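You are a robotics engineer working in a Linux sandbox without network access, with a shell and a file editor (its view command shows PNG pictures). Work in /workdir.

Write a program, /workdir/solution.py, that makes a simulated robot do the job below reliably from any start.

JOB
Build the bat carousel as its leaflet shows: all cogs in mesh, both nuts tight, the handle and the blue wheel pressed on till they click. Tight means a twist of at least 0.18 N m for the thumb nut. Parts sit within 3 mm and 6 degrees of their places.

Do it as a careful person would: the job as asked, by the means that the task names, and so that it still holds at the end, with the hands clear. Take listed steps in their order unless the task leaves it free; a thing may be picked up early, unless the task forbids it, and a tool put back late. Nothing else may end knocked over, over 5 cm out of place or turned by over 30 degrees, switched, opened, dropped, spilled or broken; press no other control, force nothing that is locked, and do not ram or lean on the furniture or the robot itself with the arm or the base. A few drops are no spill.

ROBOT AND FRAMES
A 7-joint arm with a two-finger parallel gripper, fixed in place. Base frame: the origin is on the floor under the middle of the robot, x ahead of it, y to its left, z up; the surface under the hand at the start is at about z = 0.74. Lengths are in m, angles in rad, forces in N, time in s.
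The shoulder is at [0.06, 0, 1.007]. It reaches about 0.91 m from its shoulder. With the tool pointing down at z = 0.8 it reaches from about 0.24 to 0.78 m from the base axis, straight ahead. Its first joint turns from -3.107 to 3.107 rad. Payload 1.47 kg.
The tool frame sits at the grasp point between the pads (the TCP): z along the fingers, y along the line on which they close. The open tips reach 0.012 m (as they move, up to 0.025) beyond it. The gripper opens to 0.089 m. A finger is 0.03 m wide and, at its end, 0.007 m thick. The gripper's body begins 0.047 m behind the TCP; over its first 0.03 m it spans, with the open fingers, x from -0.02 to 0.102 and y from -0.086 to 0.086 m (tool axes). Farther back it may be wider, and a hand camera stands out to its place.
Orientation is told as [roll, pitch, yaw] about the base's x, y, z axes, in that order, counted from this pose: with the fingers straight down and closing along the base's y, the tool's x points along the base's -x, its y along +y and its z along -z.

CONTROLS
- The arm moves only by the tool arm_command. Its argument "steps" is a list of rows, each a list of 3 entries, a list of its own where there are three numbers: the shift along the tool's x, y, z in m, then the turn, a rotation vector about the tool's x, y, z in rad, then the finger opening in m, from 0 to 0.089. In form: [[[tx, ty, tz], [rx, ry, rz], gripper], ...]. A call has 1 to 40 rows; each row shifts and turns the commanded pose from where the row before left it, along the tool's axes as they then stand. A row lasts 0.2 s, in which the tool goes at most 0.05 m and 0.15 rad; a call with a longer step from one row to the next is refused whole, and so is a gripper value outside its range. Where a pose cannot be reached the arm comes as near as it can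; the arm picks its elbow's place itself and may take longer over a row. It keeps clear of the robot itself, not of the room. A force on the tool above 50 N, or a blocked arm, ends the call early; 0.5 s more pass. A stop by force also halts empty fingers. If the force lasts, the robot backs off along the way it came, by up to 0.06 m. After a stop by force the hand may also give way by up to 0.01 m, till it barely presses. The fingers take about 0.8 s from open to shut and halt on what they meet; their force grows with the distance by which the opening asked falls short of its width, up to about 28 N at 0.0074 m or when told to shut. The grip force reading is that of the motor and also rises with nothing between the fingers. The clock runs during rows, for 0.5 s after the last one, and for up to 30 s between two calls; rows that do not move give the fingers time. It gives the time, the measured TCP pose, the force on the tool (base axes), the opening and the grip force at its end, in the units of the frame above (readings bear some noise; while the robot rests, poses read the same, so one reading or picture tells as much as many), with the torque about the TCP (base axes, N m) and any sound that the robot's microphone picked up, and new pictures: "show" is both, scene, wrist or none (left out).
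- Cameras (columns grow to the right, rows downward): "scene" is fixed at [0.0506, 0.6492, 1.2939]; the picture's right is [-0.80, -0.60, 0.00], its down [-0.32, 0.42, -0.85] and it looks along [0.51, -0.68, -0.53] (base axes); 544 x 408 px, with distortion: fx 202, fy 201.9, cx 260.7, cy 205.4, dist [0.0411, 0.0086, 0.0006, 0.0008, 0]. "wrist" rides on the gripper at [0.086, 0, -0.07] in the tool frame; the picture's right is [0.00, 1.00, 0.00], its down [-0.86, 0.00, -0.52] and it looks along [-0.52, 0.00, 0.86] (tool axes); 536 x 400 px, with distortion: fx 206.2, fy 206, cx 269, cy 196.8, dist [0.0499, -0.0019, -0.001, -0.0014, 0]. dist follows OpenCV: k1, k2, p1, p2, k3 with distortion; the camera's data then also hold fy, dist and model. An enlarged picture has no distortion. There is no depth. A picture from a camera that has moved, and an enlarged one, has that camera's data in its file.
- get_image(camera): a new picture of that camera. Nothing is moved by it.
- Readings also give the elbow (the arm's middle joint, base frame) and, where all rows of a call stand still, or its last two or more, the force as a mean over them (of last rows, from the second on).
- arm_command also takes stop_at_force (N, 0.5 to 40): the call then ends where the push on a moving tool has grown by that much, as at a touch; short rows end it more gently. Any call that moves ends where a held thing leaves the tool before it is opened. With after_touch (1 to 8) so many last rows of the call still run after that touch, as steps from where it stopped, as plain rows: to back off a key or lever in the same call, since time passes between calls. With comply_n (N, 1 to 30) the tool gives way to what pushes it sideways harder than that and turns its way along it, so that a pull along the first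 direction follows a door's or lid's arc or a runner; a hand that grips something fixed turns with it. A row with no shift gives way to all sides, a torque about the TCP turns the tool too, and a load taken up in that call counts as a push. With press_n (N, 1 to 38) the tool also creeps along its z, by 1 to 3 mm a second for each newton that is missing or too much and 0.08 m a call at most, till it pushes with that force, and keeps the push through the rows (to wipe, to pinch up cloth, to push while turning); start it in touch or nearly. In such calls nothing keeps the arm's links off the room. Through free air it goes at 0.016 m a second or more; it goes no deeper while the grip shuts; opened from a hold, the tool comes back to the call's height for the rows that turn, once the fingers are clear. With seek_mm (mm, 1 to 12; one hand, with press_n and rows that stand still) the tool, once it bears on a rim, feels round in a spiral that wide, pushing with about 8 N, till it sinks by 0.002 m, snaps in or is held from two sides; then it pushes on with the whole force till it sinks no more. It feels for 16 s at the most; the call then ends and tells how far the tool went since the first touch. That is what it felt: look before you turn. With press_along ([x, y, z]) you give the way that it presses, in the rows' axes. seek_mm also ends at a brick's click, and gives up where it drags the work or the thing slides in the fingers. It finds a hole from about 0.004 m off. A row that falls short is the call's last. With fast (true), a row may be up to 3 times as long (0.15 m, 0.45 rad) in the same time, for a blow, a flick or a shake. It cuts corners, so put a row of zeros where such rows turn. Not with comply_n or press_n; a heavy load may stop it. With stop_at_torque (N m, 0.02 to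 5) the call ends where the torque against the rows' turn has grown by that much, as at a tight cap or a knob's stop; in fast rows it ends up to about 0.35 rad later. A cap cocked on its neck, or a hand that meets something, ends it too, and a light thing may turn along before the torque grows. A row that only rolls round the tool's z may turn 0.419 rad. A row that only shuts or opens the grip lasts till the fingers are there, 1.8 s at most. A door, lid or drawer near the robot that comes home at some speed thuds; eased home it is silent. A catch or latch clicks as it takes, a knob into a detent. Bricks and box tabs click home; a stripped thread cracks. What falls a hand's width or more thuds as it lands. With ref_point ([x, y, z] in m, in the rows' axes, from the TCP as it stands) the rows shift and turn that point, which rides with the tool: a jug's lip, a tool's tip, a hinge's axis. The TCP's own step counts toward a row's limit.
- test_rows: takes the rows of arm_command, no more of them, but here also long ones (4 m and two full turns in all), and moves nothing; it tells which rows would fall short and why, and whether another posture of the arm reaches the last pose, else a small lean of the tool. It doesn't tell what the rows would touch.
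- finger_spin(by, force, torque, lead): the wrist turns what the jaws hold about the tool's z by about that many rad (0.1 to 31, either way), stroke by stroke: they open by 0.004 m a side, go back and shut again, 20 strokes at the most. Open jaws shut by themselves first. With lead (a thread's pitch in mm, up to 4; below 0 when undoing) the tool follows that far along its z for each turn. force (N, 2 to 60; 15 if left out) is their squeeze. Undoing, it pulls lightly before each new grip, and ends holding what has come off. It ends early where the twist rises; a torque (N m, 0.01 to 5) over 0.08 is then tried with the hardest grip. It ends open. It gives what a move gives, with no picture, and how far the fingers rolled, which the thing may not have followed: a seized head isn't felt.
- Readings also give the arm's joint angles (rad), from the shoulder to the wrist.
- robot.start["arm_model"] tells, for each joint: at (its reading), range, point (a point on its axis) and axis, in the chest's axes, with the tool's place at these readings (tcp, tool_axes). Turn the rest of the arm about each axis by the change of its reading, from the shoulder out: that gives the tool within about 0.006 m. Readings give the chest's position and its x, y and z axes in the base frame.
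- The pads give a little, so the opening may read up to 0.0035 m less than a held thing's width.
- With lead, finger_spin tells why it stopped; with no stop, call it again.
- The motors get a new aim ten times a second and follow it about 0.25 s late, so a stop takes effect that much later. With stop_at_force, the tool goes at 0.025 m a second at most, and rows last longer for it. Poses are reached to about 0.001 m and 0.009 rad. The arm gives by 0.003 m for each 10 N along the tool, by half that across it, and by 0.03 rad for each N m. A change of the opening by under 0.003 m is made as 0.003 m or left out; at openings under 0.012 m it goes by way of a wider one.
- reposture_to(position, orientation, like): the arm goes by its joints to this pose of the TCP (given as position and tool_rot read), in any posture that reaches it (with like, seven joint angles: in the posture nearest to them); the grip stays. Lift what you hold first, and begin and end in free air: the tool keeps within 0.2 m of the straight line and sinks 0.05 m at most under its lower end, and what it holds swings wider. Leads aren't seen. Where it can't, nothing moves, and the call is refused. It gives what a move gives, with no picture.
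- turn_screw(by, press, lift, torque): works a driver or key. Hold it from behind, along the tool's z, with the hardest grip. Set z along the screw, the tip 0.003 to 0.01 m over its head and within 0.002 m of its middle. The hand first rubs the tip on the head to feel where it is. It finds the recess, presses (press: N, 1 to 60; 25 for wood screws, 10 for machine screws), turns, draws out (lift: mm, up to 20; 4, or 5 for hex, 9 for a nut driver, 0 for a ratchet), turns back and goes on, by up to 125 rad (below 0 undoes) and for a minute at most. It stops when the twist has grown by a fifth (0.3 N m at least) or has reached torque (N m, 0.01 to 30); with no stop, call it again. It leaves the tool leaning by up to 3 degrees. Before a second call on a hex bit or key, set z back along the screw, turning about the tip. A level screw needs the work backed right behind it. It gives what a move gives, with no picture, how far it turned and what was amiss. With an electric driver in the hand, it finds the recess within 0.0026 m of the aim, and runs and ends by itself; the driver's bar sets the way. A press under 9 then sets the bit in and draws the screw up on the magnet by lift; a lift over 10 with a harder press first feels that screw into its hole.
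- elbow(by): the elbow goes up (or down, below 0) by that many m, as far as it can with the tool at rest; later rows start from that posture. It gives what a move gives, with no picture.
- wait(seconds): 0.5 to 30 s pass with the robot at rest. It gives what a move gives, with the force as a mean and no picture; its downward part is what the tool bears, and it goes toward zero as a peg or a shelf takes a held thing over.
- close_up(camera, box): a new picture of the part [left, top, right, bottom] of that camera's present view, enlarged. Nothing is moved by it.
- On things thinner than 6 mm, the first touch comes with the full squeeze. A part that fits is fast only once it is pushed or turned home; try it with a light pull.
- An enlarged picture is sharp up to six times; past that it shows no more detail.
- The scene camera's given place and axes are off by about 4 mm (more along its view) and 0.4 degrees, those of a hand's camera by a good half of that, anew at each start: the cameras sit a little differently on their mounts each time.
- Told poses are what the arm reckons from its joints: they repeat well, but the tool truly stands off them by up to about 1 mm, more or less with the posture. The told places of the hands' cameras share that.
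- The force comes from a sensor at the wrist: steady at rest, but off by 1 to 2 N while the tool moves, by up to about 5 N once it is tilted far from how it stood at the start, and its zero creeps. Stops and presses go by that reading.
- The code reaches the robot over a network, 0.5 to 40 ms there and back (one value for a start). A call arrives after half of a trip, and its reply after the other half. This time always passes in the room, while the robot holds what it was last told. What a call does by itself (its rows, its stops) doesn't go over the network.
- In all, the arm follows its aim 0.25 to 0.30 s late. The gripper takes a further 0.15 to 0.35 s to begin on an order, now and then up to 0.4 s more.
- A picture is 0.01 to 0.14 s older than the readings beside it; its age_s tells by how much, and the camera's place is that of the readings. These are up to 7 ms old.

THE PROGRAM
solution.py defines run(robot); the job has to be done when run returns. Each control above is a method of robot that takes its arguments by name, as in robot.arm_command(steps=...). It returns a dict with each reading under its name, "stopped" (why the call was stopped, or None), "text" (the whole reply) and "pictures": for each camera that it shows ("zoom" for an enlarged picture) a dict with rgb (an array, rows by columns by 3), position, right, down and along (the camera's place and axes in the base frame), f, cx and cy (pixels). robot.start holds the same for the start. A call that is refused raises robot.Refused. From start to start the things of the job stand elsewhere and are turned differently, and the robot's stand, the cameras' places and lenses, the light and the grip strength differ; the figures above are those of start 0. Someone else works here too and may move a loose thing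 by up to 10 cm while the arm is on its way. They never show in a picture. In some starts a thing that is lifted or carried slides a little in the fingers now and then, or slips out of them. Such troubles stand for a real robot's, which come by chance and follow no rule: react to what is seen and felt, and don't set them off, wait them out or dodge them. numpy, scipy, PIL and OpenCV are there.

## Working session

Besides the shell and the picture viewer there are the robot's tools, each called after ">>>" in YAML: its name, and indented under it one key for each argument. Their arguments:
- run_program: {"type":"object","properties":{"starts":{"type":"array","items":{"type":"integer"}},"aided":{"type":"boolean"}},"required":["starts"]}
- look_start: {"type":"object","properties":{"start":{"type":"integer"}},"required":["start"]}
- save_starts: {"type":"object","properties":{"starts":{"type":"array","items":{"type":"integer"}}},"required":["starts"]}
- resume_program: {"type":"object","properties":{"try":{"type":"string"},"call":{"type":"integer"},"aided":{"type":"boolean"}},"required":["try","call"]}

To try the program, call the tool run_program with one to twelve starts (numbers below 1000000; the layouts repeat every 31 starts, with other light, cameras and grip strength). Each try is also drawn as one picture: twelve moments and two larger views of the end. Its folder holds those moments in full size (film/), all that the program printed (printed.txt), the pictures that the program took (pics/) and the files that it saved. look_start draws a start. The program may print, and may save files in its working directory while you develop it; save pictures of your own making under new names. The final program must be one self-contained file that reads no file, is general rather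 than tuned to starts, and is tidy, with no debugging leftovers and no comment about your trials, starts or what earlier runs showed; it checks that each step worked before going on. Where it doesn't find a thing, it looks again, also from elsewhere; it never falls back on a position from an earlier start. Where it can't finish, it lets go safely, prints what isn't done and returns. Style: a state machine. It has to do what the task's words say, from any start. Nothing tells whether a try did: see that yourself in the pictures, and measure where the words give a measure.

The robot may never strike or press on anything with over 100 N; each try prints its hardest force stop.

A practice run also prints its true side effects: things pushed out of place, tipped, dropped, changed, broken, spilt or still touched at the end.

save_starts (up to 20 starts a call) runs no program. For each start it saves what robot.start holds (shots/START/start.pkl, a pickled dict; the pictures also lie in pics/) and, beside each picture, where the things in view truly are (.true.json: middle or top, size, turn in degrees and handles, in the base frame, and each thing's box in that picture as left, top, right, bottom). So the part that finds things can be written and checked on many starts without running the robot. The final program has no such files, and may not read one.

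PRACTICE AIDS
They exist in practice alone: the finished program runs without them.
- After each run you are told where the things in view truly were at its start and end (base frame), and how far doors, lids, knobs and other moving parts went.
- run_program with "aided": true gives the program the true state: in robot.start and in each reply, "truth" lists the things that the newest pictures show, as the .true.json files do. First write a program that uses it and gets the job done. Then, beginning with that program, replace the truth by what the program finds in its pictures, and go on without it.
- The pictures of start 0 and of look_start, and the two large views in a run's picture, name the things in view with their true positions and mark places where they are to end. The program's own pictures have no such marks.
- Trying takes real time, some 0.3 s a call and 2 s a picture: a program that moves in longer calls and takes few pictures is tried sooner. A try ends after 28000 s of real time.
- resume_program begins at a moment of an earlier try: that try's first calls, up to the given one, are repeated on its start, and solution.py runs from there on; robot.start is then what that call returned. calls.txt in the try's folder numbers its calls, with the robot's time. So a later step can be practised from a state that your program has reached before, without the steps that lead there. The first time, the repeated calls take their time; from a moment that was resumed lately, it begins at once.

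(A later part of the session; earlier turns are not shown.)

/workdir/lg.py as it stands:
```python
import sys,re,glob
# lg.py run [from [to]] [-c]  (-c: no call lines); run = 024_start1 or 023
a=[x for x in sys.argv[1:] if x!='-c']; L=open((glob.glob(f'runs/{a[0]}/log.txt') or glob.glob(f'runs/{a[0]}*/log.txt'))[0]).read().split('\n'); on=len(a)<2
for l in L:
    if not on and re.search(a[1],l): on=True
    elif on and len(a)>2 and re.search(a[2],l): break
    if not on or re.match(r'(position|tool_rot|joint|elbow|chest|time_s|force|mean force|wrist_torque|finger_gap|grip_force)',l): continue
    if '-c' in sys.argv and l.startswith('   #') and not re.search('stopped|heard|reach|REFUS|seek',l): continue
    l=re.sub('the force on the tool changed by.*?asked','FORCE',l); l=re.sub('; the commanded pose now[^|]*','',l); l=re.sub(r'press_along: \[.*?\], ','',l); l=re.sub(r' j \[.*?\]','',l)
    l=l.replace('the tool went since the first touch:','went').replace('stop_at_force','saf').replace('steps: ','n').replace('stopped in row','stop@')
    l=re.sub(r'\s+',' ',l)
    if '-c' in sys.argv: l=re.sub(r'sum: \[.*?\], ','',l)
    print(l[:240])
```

```bash
cd /workdir && echo --- 2; python3 lg.py 024_start2 'press wheel' -c | grep -v -E 'tip z|site change' | cut -c1-150 | tail -n +3 | head -60; echo --- 6; python3 lg.py 024_start6 'put_on bat \(after call 386' -c | grep -v -E 'tip z|site change|base change' | cut -c1-190 | head -90
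```

```text
--- 2
 #380 arm {n4, press_n: 32, g: 0.0} -> [0.5442, 0.0114, 0.8846] F [-6.8, 0.7, 32.3] gap 0.0 heard: snap
 shown wheel [57.1 0.7 51.3] tilt 0.3 head -21.9 0.87/335 pic 383 true [1, 1, 0] tilt 0 yaw -0
== choose (call 383) bat direct=True w6 open20 cost 0.66 lean 0->0 tip [ 0. 0. 18.] cpu 1.2
== pick bat (after call 383)
 shown bat [160.0 149.6 -22.3] tilt 0.2 head -0.1 0.81/135 pic 385 true [0, 1, 0] tilt 0 yaw -0
grip kept [-0.37 -0.07 0. ] [ 0.91 -1.08 -0.51]
 shown bat [159.3 149.2 27.7] tilt 1.3 head 0.3 0.60/124 pic 391 true [1, 0, 0] tilt 0 yaw -1
== put_on bat (after call 391)
grip kept [-0.17 0.13 0.01] [-0.38 -0.24 0.46]
 shown bat [35.5 -2.1 117.0] tilt 0.5 head 97.3 0.71/116 pic 393 true [1, 1, 0] tilt 1 yaw -1
base change [-0.52 -0.79 0.05] 0.48 [ 0.85 373.95]
 #398 arm {n16, saf: 4, g: 0.0} -> [0.5421, 0.0339, 0.8904] F [0.1, 0.1, 0.7] gap 0.0059 stop@ 15: FORCE
 left -0.87
== check bat (after call 400)
base change [0.09 0.24 0. ] -0.63 [ 0.84 359.03]
 shown bat [36.2 -2.4 76.8] tilt 0.4 head 98.8 0.89/124 pic 402 true [0, 0, 0] tilt 0 yaw -1
== choose (call 402) bat direct=True w6 open20 cost 0.73 lean 0->0 tip [ 0. 0. 18.] cpu 0.0
== pick bat (after call 402)
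 shown bat [225.5 150.1 -22.5] tilt 0.2 head 0.4 0.81/114 pic 404 true [0, 1, 1] tilt 0 yaw -0
grip kept [-0.81 0.2 -0. ] [ 0.18 -1.38 -0.59]
 shown bat [224.8 150.2 27.4] tilt 1.4 head 0.9 0.61/114 pic 410 true [1, 0, 1] tilt 0 yaw -1
== put_on bat (after call 410)
grip kept [-0.08 0.04 0.01] [ 0.03 -0.12 -0.3 ]
 shown bat [70.5 -16.6 117.6] tilt 0.5 head 38.1 0.72/113 pic 412 true [1, 0, 1] tilt 1 yaw -1
base change [-0.5 -0.24 0.01] -0.54 [ 0.85 358.99]
 #417 arm {n16, saf: 4, g: 0.0} -> [0.5273, -0.0015, 0.9024] F [0.0, -0.4, 1.0] gap 0.0059 stop@ 7: FORCE
 left 11.35
 #418 arm {n2, press_n: 8, seek_mm: 3, g: 0.0} -> [0.528, -0.0045, 0.8903] F [0.2, -0.1, 0.9] gap 0.0059 went [-0.0001, -0.0024, -0.0122] | stop@ 2: i
 left -1.05
== check bat (after call 421)
base change [-0.04 0.29 0.03] 2.85 [ 0.82 333.18]
 shown bat [71.1 -17.1 76.2] tilt 0.8 head 35.7 0.87/123 pic 423 true [1, 0, 1] tilt 0 yaw -0
== choose (call 423) bat direct=True w6 open20 cost 0.75 lean 0->0 tip [ 0. 0. 18.] cpu 0.0
== pick bat (after call 423)
 shown bat [292.9 148.2 -22.2] tilt 0.1 head 179.8 0.83/122 pic 425 true [0, 0, 0] tilt 0 yaw 180
grip kept [-0.46 0.09 -0. ] [ 0.41 -1.11 -0.5 ]
 shown bat [292.0 147.8 27.4] tilt 1.2 head -179.7 0.62/128 pic 431 true [1, 0, 1] tilt 0 yaw 179
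== put_on bat (after call 431)
grip kept [-0.17 0.12 0.01] [-0.47 -0.21 0.47]
 shown bat [64.6 21.1 116.7] tilt 0.3 head -20.6 0.60/117 pic 433 true [0, 1, 1] tilt 2 yaw -180
base change [-0.26 0.24 -0.03] 0.05 [ 0.81 313.98]
 #438 arm {n16, saf: 4, g: 0.0} -> [0.5647, 0.0054, 0.9019] F [0.5, -0.6, 1.5] gap 0.0059 stop@ 7: FORCE
 left 11.23
 #439 arm {n2, press_n: 8, seek_mm: 3, g: 0.0} -> [0.5673, 0.0042, 0.8891] F [0.1, -0.1, 0.7] gap 0.0059 went [0.0014, -0.0008, -0.0124] | stop@ 2: it
 left -1.67
== check bat (after call 442)
base change [-0.28 -0.17 -0.03] 0.69 [ 0.76 287.48]
 shown bat [65.6 22.8 76.5] tilt 0.7 head -19.0 0.66/135 pic 444 true [-1, 1, 1] tilt 5 yaw 180
== find bat (after call 444)
 NOT shown bat [87.4 14.3 70.0] tilt 41.7 head 161.6 0.28/278 pic 448 true [2, 9, 13] tilt 5 yaw -1
 NOT shown bat [96.1 18.1 75.3] tilt 72.2 head 173.8 0.20/211 pic 448 true [0, 10, 18] tilt 5 yaw -13
 NOT shown bat [35.7 22.3 126.2] tilt 130.5 head -169.2 0.19/312 pic 448 true [-1, -11, -11] tilt 5 yaw -30
 NOT shown bat [178.5 135.4 26.0] tilt 158.5 head 113.0 0.14/219 pic 455 true [-119, 107, 96] tilt 5 yaw 48
 NOT shown bat [124.3 154.9 -19.9] tilt 74.5 head -176.2 0.15/268 pic 455 true [-133, 82, 114] tilt 5 yaw -23
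 NOT shown bat [152.4 150.0 -22.9] tilt 10.3 head 4.0 0.10/277 pic 455 true [-129, 92, 101] tilt 5 yaw 157
 NOT shown bat [246.7 137.0 25.9] tilt 157.1 head 147.9 0.17/238 pic 459 true [-119, 173, 96] tilt 5 yaw 13
 NOT shown bat [229.4 154.6 -20.6] tilt 8.3 head -0.0 0.12/275 pic 459 true [-131, 162, 98] tilt 5 yaw 161
 NOT shown bat [63.4 18.6 22.0] tilt 87.2 head 159.1 0.30/58 pic 463 true [10, 21, 77] tilt 5 yaw 2
 NOT shown bat [61.3 18.7 19.8] tilt 100.1 head 150.2 0.27/47 pic 463 true [11, 18, 85] tilt 5 yaw 10
 NOT shown bat [88.9 9.2 11.7] tilt 45.4 head -168.6 0.23/124 pic 463 true [9, 9, 72] tilt 5 yaw -31
--- 6
== put_on bat (after call 386)
 #387 arm {n17, g: 0.0} -> [0.6268, -0.1023, 0.9464] F [-0.8, -1.1, -2.2] gap 0.0 heard: thud | stop@ 7: the held thing left the tool; the commanded pose is now the measured one
TROUBLE the arm was stopped on its way
== recover bat (after call 387)
== find bat (after call 389)
 NOT shown bat [199.8 155.9 -20.3] tilt 58.1 head 169.0 0.15/306 pic 396 true [-67, -32, -10] tilt 90 yaw 173
 NOT shown bat [151.1 147.3 -21.2] tilt 13.1 head 4.3 0.08/290 pic 396 true [-62, -57, -20] tilt 90 yaw -22
 NOT shown bat [245.1 136.8 21.4] tilt 159.7 head 112.6 0.16/220 pic 400 true [7, -55, 2] tilt 0 yaw -112
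 NOT shown bat [193.6 143.9 18.1] tilt 137.3 head -167.7 0.17/246 pic 400 true [-57, -4, -20] tilt 90 yaw 150
 NOT shown bat [187.4 153.3 -7.2] tilt 77.6 head -174.1 0.14/301 pic 400 true [-66, -3, -16] tilt 90 yaw 156
 NOT shown bat [171.1 81.4 5.1] tilt 113.9 head 158.0 0.15/323 pic 404 true [13, -22, -14] tilt 90 yaw -176
 NOT shown bat [176.2 77.9 -24.0] tilt 65.9 head 164.3 0.11/276 pic 404 true [15, -17, -4] tilt 90 yaw 178
 NOT shown bat [171.1 81.6 -7.2] tilt 91.8 head 157.8 0.13/332 pic 404 true [13, -20, -11] tilt 90 yaw -176
 NOT shown bat [130.2 142.2 29.9] tilt 136.1 head -174.5 0.18/244 pic 431 true [-55, -67, -32] tilt 90 yaw 157
 NOT shown bat [193.5 151.9 15.9] tilt 135.2 head 163.0 0.16/248 pic 431 true [-67, -35, -18] tilt 90 yaw 179
 NOT shown bat [155.4 148.6 -21.5] tilt 4.3 head 1.4 0.11/271 pic 431 true [-62, -56, -20] tilt 90 yaw -19
 NOT shown bat [265.6 145.9 -3.6] tilt 97.1 head -171.5 0.21/333 pic 435 true [4, -51, 8] tilt 0 yaw 172
 NOT shown bat [236.5 150.7 -16.8] tilt 15.7 head -5.7 0.11/276 pic 435 true [-1, -63, -4] tilt 0 yaw 6
 NOT shown bat [-557.9 -202.0 12.4] tilt 176.4 head 75.7 0.28/268 pic 439 true [193, -595, 111] tilt 0 yaw 31
 NOT shown bat [-559.6 -200.6 5.2] tilt 127.3 head 102.5 0.27/329 pic 439 true [210, -597, 109] tilt 0 yaw 5
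 NOT shown bat [-556.7 -233.1 -26.5] tilt 28.4 head 89.0 0.21/306 pic 439 true [213, -597, 107] tilt 0 yaw 18
 NOT shown bat [-125.3 2.7 36.7] tilt 39.6 head 90.0 0.22/360 pic 447 true [4, -161, 46] tilt 0 yaw 17
 NOT shown bat [-123.9 -39.5 56.6] tilt 89.1 head 86.1 0.21/360 pic 447 true [9, -158, 44] tilt 0 yaw 21
 NOT shown bat [-118.1 -9.4 40.9] tilt 14.2 head 90.1 0.20/325 pic 447 true [7, -155, 37] tilt 0 yaw 17
 shown bat [219.0 110.3 -18.8] tilt 90.0 head 162.2 0.54/415 pic 451 true [-1, -1, 0] tilt 90 yaw 180
== choose (call 451) bat direct=True w6 open20 cost 0.74 lean 2->0 tip [ 0. 0. 18.] cpu 0.0
== pick bat (after call 451)
 shown bat [293.2 151.0 -22.0] tilt 2.3 head -0.3 0.75/112 pic 453 true [-2, -1, 0] tilt 0 yaw 0
grip kept [-0.21 -0.29 0. ] [ 0.73 -1.83 -0.18]
 shown bat [291.5 151.0 28.5] tilt 3.5 head -0.1 0.57/123 pic 459 true [-1, -1, 0] tilt 2 yaw 0
== put_on bat (after call 459)
grip kept [-0.35 0.17 -0. ] [-0.7 -0.11 0.14]
 shown bat [73.0 -17.3 116.7] tilt 1.1 head 45.7 0.61/128 pic 461 true [0, -1, 1] tilt 2 yaw 0
 #466 arm {n16, saf: 4, g: 0.0} -> [0.529, -0.0028, 0.8902] F [-0.5, -1.0, -1.6] gap 0.006 stop@ 14: FORCE
 left 0.62
== check bat (after call 468)
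 shown bat [72.5 -15.1 76.0] tilt 0.6 head 45.9 0.80/120 pic 470 true [-1, -1, 1] tilt 0 yaw 0
== choose (call 470) bat direct=False w6 open12 cost 4.14 lean 0->0 tip [ 0. 0.8 12. ] cpu 0.1
== pick bat (after call 470)
 shown bat [218.9 110.8 -18.8] tilt 90.1 head 161.9 0.63/127 pic 472 true [-2, -1, 0] tilt 90 yaw -180
grip kept [-0.59 -0.53 -0. ] [ 0.05 2.87 -0.77]
 shown bat [217.9 110.9 32.8] tilt 93.0 head 162.9 0.62/55 pic 478 true [-2, -1, 0] tilt 90 yaw 179
== set_down bat (after call 478)
 #480 arm {n26, saf: 2, g: 0.0} -> [0.4309, 0.3434, 0.7673] F [-0.2, -1.1, -1.3] gap 0.0057 stop@ 21: FORCE
 left 5.03
 shown bat [-267.4 -105.3 -27.7] tilt 90.3 head 149.0 0.66/125 pic 483 true [-1, -1, 0] tilt 90 yaw -180
== choose (call 483) bat direct=False w6 open12 cost 4.27 lean 0->0 tip [ 0. 0.8 12. ] cpu 0.1
== pick bat (after call 483)
 shown bat [-267.2 -105.1 -27.7] tilt 90.4 head 149.0 0.65/128 pic 485 true [-2, -1, 0] tilt 90 yaw -180
grip kept [-1. 0.1 -0.01] [0.02 2.55 0.7 ]
 shown bat [-267.7 -106.1 23.0] tilt 92.9 head 147.6 0.53/32 pic 491 true [-1, -1, 1] tilt 90 yaw -179
== set_down bat (after call 491)
 #493 arm {n25, saf: 2, g: 0.0} -> [0.4321, 0.3441, 0.7677] F [-0.4, -1.1, -1.8] gap 0.0052 stop@ 20: FORCE
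 left 5.09
 shown bat [-268.3 -103.1 -27.6] tilt 90.6 head 151.6 0.64/126 pic 496 true [-1, -1, 0] tilt 90 yaw 179
== choose (call 496) bat direct=False w6 open12 cost 4.27 lean 1->0 tip [ 0. 0.8 12. ] cpu 0.1
== pick bat (after call 496)
 shown bat [-268.2 -103.3 -27.7] tilt 90.4 head 151.3 0.68/127 pic 498 true [-1, -1, 0] tilt 90 yaw 180
grip kept [-0.39 -0.38 -0. ] [ 0.07 2.7 -0.87]
 shown bat [-269.1 -103.0 23.3] tilt 93.2 head 152.1 0.70/54 pic 504 true [-1, -2, 1] tilt 90 yaw 179
== set_down bat (after call 504)
 #505 arm {n5, g: 0.0} -> [0.4306, 0.3435, 0.7882] F [-0.2, -1.1, -2.3] gap 0.0 stop@ 4: the held thing left the tool; the commanded pose is now the measured one
TROUBLE the arm was stopped on its way
== recover bat (after call 505)
== find bat (after call 507)
 #514 elbow {by: 0.1} -> [0.6855, -0.1327, 0.9268] F [-0.5, -1.4, -2.4] gap 0.0889 out of reach, approached as far as the arm can: row 1
 NOT shown bat [176.5 137.4 23.4] tilt 162.9 head 106.6 0.19/206 pic 515 true [-157, 98, 99] tilt 0 yaw -60
 NOT shown bat [122.9 152.0 -17.3] tilt 78.3 head -175.1 0.12/255 pic 515 true [-169, 72, 113] tilt 0 yaw -139
 NOT shown bat [158.0 149.5 -21.0] tilt 2.5 head -1.0 0.09/278 pic 515 true [-166, 86, 98] tilt 0 yaw 47
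 NOT shown bat [244.3 136.9 21.6] tilt 159.3 head 108.9 0.17/222 pic 519 true [-157, 164, 101] tilt 0 yaw -63
 NOT shown bat [193.1 144.1 18.6] tilt 137.4 head -168.3 0.16/249 pic 519 true [-160, 135, 99] tilt 0 yaw -146
 NOT shown bat [186.4 152.8 -6.6] tilt 78.1 head -173.8 0.14/301 pic 519 true [-169, 136, 102] tilt 0 yaw -140
 NOT shown bat [-272.1 -122.5 2.0] tilt 128.5 head -123.8 0.31/307 pic 524 true [-22, -4, -15] tilt 90 yaw 160
 NOT shown bat [-272.0 -118.6 0.9] tilt 122.9 head -125.8 0.30/327 pic 524 true [-25, -4, -16] tilt 90 yaw 162
 NOT shown bat [-271.8 -116.6 0.1] tilt 118.4 head -114.9 0.23/331 pic 524 true [-26, -5, -17] tilt 90 yaw 151
 #526 elbow {by: 0.1} -> [0.2022, 0.4985, 1.0518] F [-0.1, -1.3, -1.9] gap 0.0889 out of reach, approached as far as the arm can: row 1
 NOT shown bat [163.8 142.6 23.6] tilt 177.0 head -127.2 0.22/212 pic 551 true [-159, 92, 100] tilt 0 yaw 173
 NOT shown bat [195.1 138.7 -19.6] tilt 74.9 head 169.4 0.19/317 pic 551 true [-157, 100, 114] tilt 0 yaw -123
 NOT shown bat [192.7 152.0 16.0] tilt 135.7 head 167.9 0.17/248 pic 551 true [-170, 103, 101] tilt 0 yaw -122
 NOT shown bat [264.9 144.5 -5.5] tilt 96.0 head -176.0 0.16/306 pic 555 true [-160, 169, 108] tilt 0 yaw -138
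 NOT shown bat [235.2 151.2 -17.0] tilt 14.8 head -4.7 0.12/273 pic 555 true [-165, 156, 95] tilt 0 yaw 51
 NOT shown bat [328.5 144.0 -8.2] tilt 89.4 head -175.6 0.20/309 pic 559 true [-159, 232, 109] tilt 0 yaw -138
 NOT shown bat [329.7 155.2 -4.4] tilt 80.9 head 168.9 0.18/303 pic 559 true [-169, 234, 101] tilt 0 yaw -123
 NOT shown bat [330.5 142.5 -2.8] tilt 83.9 head 167.5 0.14/302 pic 559 true [-158, 234, 101] tilt 0 yaw -121
 NOT shown bat [-560.4 -88.0 -0.9] tilt 115.3 head 101.7 0.23/352 pic 563 true [-54, -294, -17] tilt 90 yaw -66
 NOT shown bat [-561.0 -89.2 6.1] tilt 129.6 head 104.8 0.20/349 pic 563 true [-56, -295, -19] tilt 90 yaw -69
 NOT shown bat [-551.8 -79.4 -19.4] tilt 87.3 head 86.6 0.18/352 pic 563 true [-61, -291, -9] tilt 90 yaw -50
 NOT shown bat [-575.3 -154.6 -33.0] tilt 23.7 head 84.0 0.22/340 pic 567 true [-18, -311, -16] tilt 90 yaw -48
 shown bat [-280.2 -142.6 -27.3] tilt 90.0 head -144.7 0.63/411 pic 571 true [-1, -2, 0] tilt 90 yaw -179
== choose (call 571) bat direct=False w6 open20 cost 2.65 lean 0->0 tip [ 0. 0.8 12. ] cpu 0.1
```

```bash
cd /workdir && sed -i "s/    if '-c' in sys.argv and l.startswith/    if '-n' in sys.argv and 'NOT shown' in l: continue\n    if '-c' in sys.argv and l.startswith/; s/if x!='-c'\]/if x not in ('-c','-n')]/" lg.py && grep -n -i -E "above|50 N|blocked" runs/024_start6/log.txt | cut -c1-330; python3 lg.py 024_start6 'call 571' -n | cut -c1-150 | head -16; echo --- 8; python3 lg.py 024_start8 'put_on wheel \(after call 349' 'press wheel' -c -n | grep -v -E 'change|square' | cut -c1-140 | head -24;  python3 lg.py 024_start8 'press wheel' -c -n | grep -E 'shown|choose|TROU' | cut -c1-140 | head -22
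```

```text
== choose (call 571) bat direct=False w6 open20 cost 2.65 lean 0->0 tip [ 0. 0.8 12. ] cpu 0.1
== pick bat (after call 571)
 #572 arm {n17, sum: [-8.3, 32.3, 119.9], g: 20.0} -> [0.3923, 0.3446, 0.8117] F [-0.4, -1.8, -1.7] gap 0.0203 
 shown bat [-280.7 -141.9 -27.3] tilt 90.1 head -144.4 0.70/167 pic 573 true [-2, -2, 0] tilt 90 yaw -180
 #574 arm {n5, sum: [0.7, 0.5, 14.4], g: 20.0} -> [0.3938, 0.3439, 0.7978] F [-0.2, -1.7, -1.8] gap 0.0203 
 #575 arm {n13, saf: 5, sum: [-0.0, -0.5, 30.2], g: 20.0} -> [0.3937, 0.3442, 0.7678] F [-0.5, -1.9, -1.8] gap 0.0203 
 #576 arm {n2, sum: [0.0, 0.0, 0.0], g: 0.0} -> [0.3939, 0.3448, 0.77] F [-1.5, -1.8, 3.7] gap 0.0 stops so far: 1, the hardest at 68 N | stop@ 1: the
 #577 arm {n2, sum: [0.0, 0.0, 0.0], g: 12.0} -> [0.3938, 0.3447, 0.7702] F [-0.5, -1.3, -1.8] gap 0.012 stops so far: 1, the hardest at 68 N
 #578 arm {n8, sum: [0.0, 0.0, -45.0], g: 12.0} -> [0.3935, 0.3441, 0.8131] F [-0.4, -1.6, -2.2] gap 0.012 stops so far: 1, the hardest at 68 N
TROUBLE the fingers missed the bat
== recover bat (after call 578)
 #579 arm {n3, sum: [-0.3, 0.2, 1.0], g: 12.0} -> [0.3935, 0.3441, 0.8119] F [-0.5, -1.6, -2.0] gap 0.012 stops so far: 1, the hardest at 68 N
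 #580 arm {n9, sum: [-12.7, 1.3, -127.7], g: 12.0} -> [0.3847, 0.3358, 0.9399] F [-0.2, -1.5, -2.3] gap 0.012 stops so far: 1, the hardest at 68 N
== find bat (after call 580)
 #581 arm {n15, sum: [6.4, 3.6, -110.4], g: 89.0} -> [0.3922, 0.3321, 1.0497] F [-0.3, -1.5, -1.9] gap 0.0889 stops so far: 1, the hardest at 68 N
 #584 arm {n29, sum: [75.2, 340.0, 62.0], g: 89.0} -> [0.6623, -0.1169, 0.9275] F [-0.3, -1.5, -1.9] gap 0.0889 stops so far: 1, the hardest at 68 N
--- 8
== put_on wheel (after call 349)
 #350 arm {n12, g: 45.5} -> [0.6147, -0.0903, 0.8903] F [0.2, 0.2, 0.1] gap 0.0451 stop@ 7: the held thing left the tool; the commanded pose
TROUBLE the arm was stopped on its way
== recover wheel (after call 350)
== find wheel (after call 352)
 shown wheel [175.0 -20.0 16.7] tilt 180.0 head 102.9 0.62/564 pic 359 true [0, -1, -1] tilt 180 yaw -93
== choose (call 359) wheel direct=False w58 open72 cost 5.92 lean 60->31 tip [ 0.74 -5.64 22.24] cpu 0.8
== pick wheel (after call 359)
 shown wheel [174.5 -18.7 16.7] tilt 179.5 head -47.1 0.62/293 pic 361 true [-1, -2, -1] tilt 180 yaw 57
grip kept [-0.43 -0.03 0.13] [ 0.15 2.09 -1.3 ]
 shown wheel [174.0 -19.7 65.7] tilt 178.2 head -40.3 0.60/250 pic 367 true [-1, -2, -1] tilt 180 yaw 51
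== set_down wheel (after call 367)
 #369 arm {n25, saf: 2, g: 45.5} -> [0.4724, -0.2492, 0.7818] F [-0.7, -0.1, 0.9] gap 0.0581 stop@ 22: FORCE
 left 3.33
== find wheel (after call 372)
 #374 elbow {by: 0.1} -> [0.4651, -0.247, 1.0496] F [0.3, 0.1, -0.1] gap 0.0888 out of reach, approached as far as the arm can: row 1
 #378 elbow {by: 0.1} -> [0.4605, -0.1963, 0.9325] F [1.1, 0.9, 0.1] gap 0.0888 out of reach, approached as far as the arm can: row 1
 #381 elbow {by: 0.1} -> [0.4581, -0.27, 0.9319] F [0.1, 0.5, 0.5] gap 0.0888 out of reach, approached as far as the arm can: row 1
 shown wheel [279.5 -113.9 -0.3] tilt 91.5 head 106.9 0.60/600 pic 382 true [-1, 1, -1] tilt 90 yaw 160
== choose (call 382) wheel direct=True w58 open72 cost 5.19 lean 62->30 tip [-0.2 -1.52 23.15] cpu 0.3
== pick wheel (after call 382)
 #384 elbow {by: 0.1} -> [0.4903, -0.1789, 0.8026] F [2.4, 1.6, -1.1] gap 0.0707 out of reach, approached as far as the arm can: row 1
 shown wheel [278.3 -113.4 -0.7] tilt 90.4 head 106.5 0.63/355 pic 385 true [-1, 0, -1] tilt 90 yaw 161
 #390 arm {n6, g: 45.5} -> [0.4851, -0.2176, 0.8326] F [2.2, 1.4, -1.1] gap 0.0448 stop@ 6: the held thing left the tool; the commanded pose
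 shown wheel [56.6 0.7 51.3] tilt 0.3 head -129.4 0.65/337 pic 456 true [-1, 0, 0] tilt 0 yaw -175
== choose (call 456) bat direct=True w6 open20 cost 0.68 lean 0->0 tip [ 0. 0. 18.] cpu 1.3
 shown bat [160.2 149.2 -22.4] tilt 0.3 head -0.2 0.78/111 pic 458 true [0, -1, 0] tilt 0 yaw -0
 shown bat [159.1 149.4 27.6] tilt 1.7 head -0.3 0.64/134 pic 464 true [-1, -1, 0] tilt 0 yaw -0
 shown bat [36.6 -6.7 117.6] tilt 0.7 head 110.6 0.67/133 pic 466 true [0, -1, 0] tilt 2 yaw -0
 shown bat [36.0 -2.5 117.1] tilt 0.2 head 96.5 0.72/131 pic 476 true [0, 0, 0] tilt 2 yaw -1
 shown bat [36.8 -2.1 117.3] tilt 0.2 head 98.1 0.73/132 pic 486 true [0, -1, 0] tilt 1 yaw -0
 shown bat [36.6 3.0 117.2] tilt 0.5 head 83.9 0.72/131 pic 496 true [0, -1, 0] tilt 1 yaw 0
 shown bat [36.8 1.5 117.7] tilt 0.1 head 84.7 0.71/132 pic 506 true [0, 0, 0] tilt 1 yaw -0
 shown bat [37.6 6.7 117.5] tilt 0.3 head 70.8 0.68/120 pic 516 true [0, 0, 0] tilt 1 yaw -2
TROUBLE the bat doesn't go onto its seat
TROUBLE the bat has slipped out
 shown bat [-301.6 -135.4 -27.1] tilt 90.0 head -149.3 0.66/411 pic 592 true [0, 0, -1] tilt 90 yaw -0
== choose (call 592) bat direct=True w6 open20 cost 0.67 lean 0->0 tip [ 0. 0. 18.] cpu 0.0
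 shown bat [226.8 146.2 -22.3] tilt 0.2 head -0.0 0.77/121 pic 594 true [0, -1, 0] tilt 0 yaw -1
 shown bat [226.0 145.9 26.7] tilt 1.4 head -0.6 0.63/132 pic 600 true [0, -1, 0] tilt 0 yaw -0
 shown bat [37.0 7.0 118.3] tilt 0.4 head 69.8 0.69/130 pic 602 true [0, 0, 0] tilt 1 yaw 1
 shown bat [37.0 6.4 117.0] tilt 0.3 head 70.6 0.71/131 pic 612 true [1, -1, 1] tilt 1 yaw -0
 shown bat [36.2 -0.1 117.0] tilt 0.6 head 84.0 0.73/131 pic 622 true [0, 0, 1] tilt 1 yaw 0
 shown bat [35.2 -4.6 117.2] tilt 0.4 head 98.6 0.70/131 pic 632 true [0, 0, 0] tilt 1 yaw -0
 shown bat [36.7 -6.1 116.9] tilt 0.4 head 104.6 0.69/131 pic 642 true [0, 0, 1] tilt 1 yaw -0
 shown bat [37.4 -11.8 116.5] tilt 0.8 head 118.7 0.66/131 pic 652 true [1, 0, 1] tilt 0 yaw -0
```

```bash
cd /workdir && for s in 4 7 9 11; do echo "--- $s"; python3 lg.py 024_start$s -c -n | grep -B3 -A6 'TROUBLE' | grep -v -E '^==|left|change' | cut -c1-150; done; echo; echo --- 5; python3 lg.py 024_start5 -c -n | grep -E '^== (find|recover|set_down)' | tr '\n' ';'
```

```text
--- 4
 shown spacer [-276.8 148.1 27.5] tilt 0.6 head 94.9 0.70/117 pic 201 true [0, -1, 1] tilt 0 yaw 66
TROUBLE the arm was stopped on its way
 shown spacer [-145.0 45.6 -21.5] tilt 0.0 head 102.8 0.60/218 pic 211 true [2, 0, 0] tilt 0 yaw 70
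 shown spacer [-145.4 46.1 -21.5] tilt 0.3 head 102.8 0.82/113 pic 213 true [1, -1, 0] tilt 0 yaw 70
--- 7
 shown bat [225.0 149.5 -22.3] tilt 0.1 head 0.0 0.78/121 pic 405 true [0, -1, 1] tilt 0 yaw 0
TROUBLE the bat has slipped out
 shown bat [224.7 149.3 -22.5] tilt 0.0 head 179.9 0.65/288 pic 423 true [0, -1, 1] tilt 0 yaw -180
 shown bat [224.7 149.1 -22.5] tilt 0.1 head 179.9 0.80/122 pic 425 true [0, -1, 1] tilt 0 yaw -180
--- 9
 shown bat [160.6 149.6 -21.2] tilt 0.4 head -0.3 0.77/135 pic 365 true [-1, 1, -1] tilt 0 yaw 0
TROUBLE the bat has slipped out
 shown bat [159.7 149.8 -21.8] tilt 0.0 head -0.1 0.63/284 pic 379 true [-1, 1, 0] tilt 0 yaw -0
 shown bat [159.6 149.9 -21.8] tilt 0.4 head -0.3 0.77/113 pic 381 true [-2, 0, 0] tilt 0 yaw 0
--- 11
 shown green cog [-274.0 -71.9 -21.8] tilt 0.2 head 90.8 0.79/426 pic 178 true [-1, 0, 1] tilt 0 yaw -179
TROUBLE the green cog has slipped out
 shown green cog [-273.9 -71.0 -21.6] tilt 0.0 head 104.5 0.67/850 pic 192 true [0, 0, 1] tilt 0 yaw -180
 shown green cog [-274.0 -70.7 -21.7] tilt 0.2 head 104.5 0.80/426 pic 194 true [-1, 0, 1] tilt 0 yaw -180
--
 shown spacer [-213.6 220.4 -22.0] tilt 0.1 head 97.5 0.90/107 pic 251 true [-1, 0, 0] tilt 0 yaw -4
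grip kept [0.34 0.24 0.04] [ 0.32 -0.47 -0.94]
TROUBLE the spacer isn't seen in the fingers
 #260 arm {n40, saf: 2, g: 5.9} -> [0.5046, 0.2793, 0.7776] F [-0.3, 0.2, 0.7] gap 0.0175 stop@ 33: FORCE
 shown spacer [-218.0 -31.2 -21.4] tilt 0.0 head 92.9 0.77/219 pic 270 true [0, 1, 0] tilt 0 yaw 0

--- 5
== set_down handle (after call 314);== find (after call 436);== find bat (after call 492);
```

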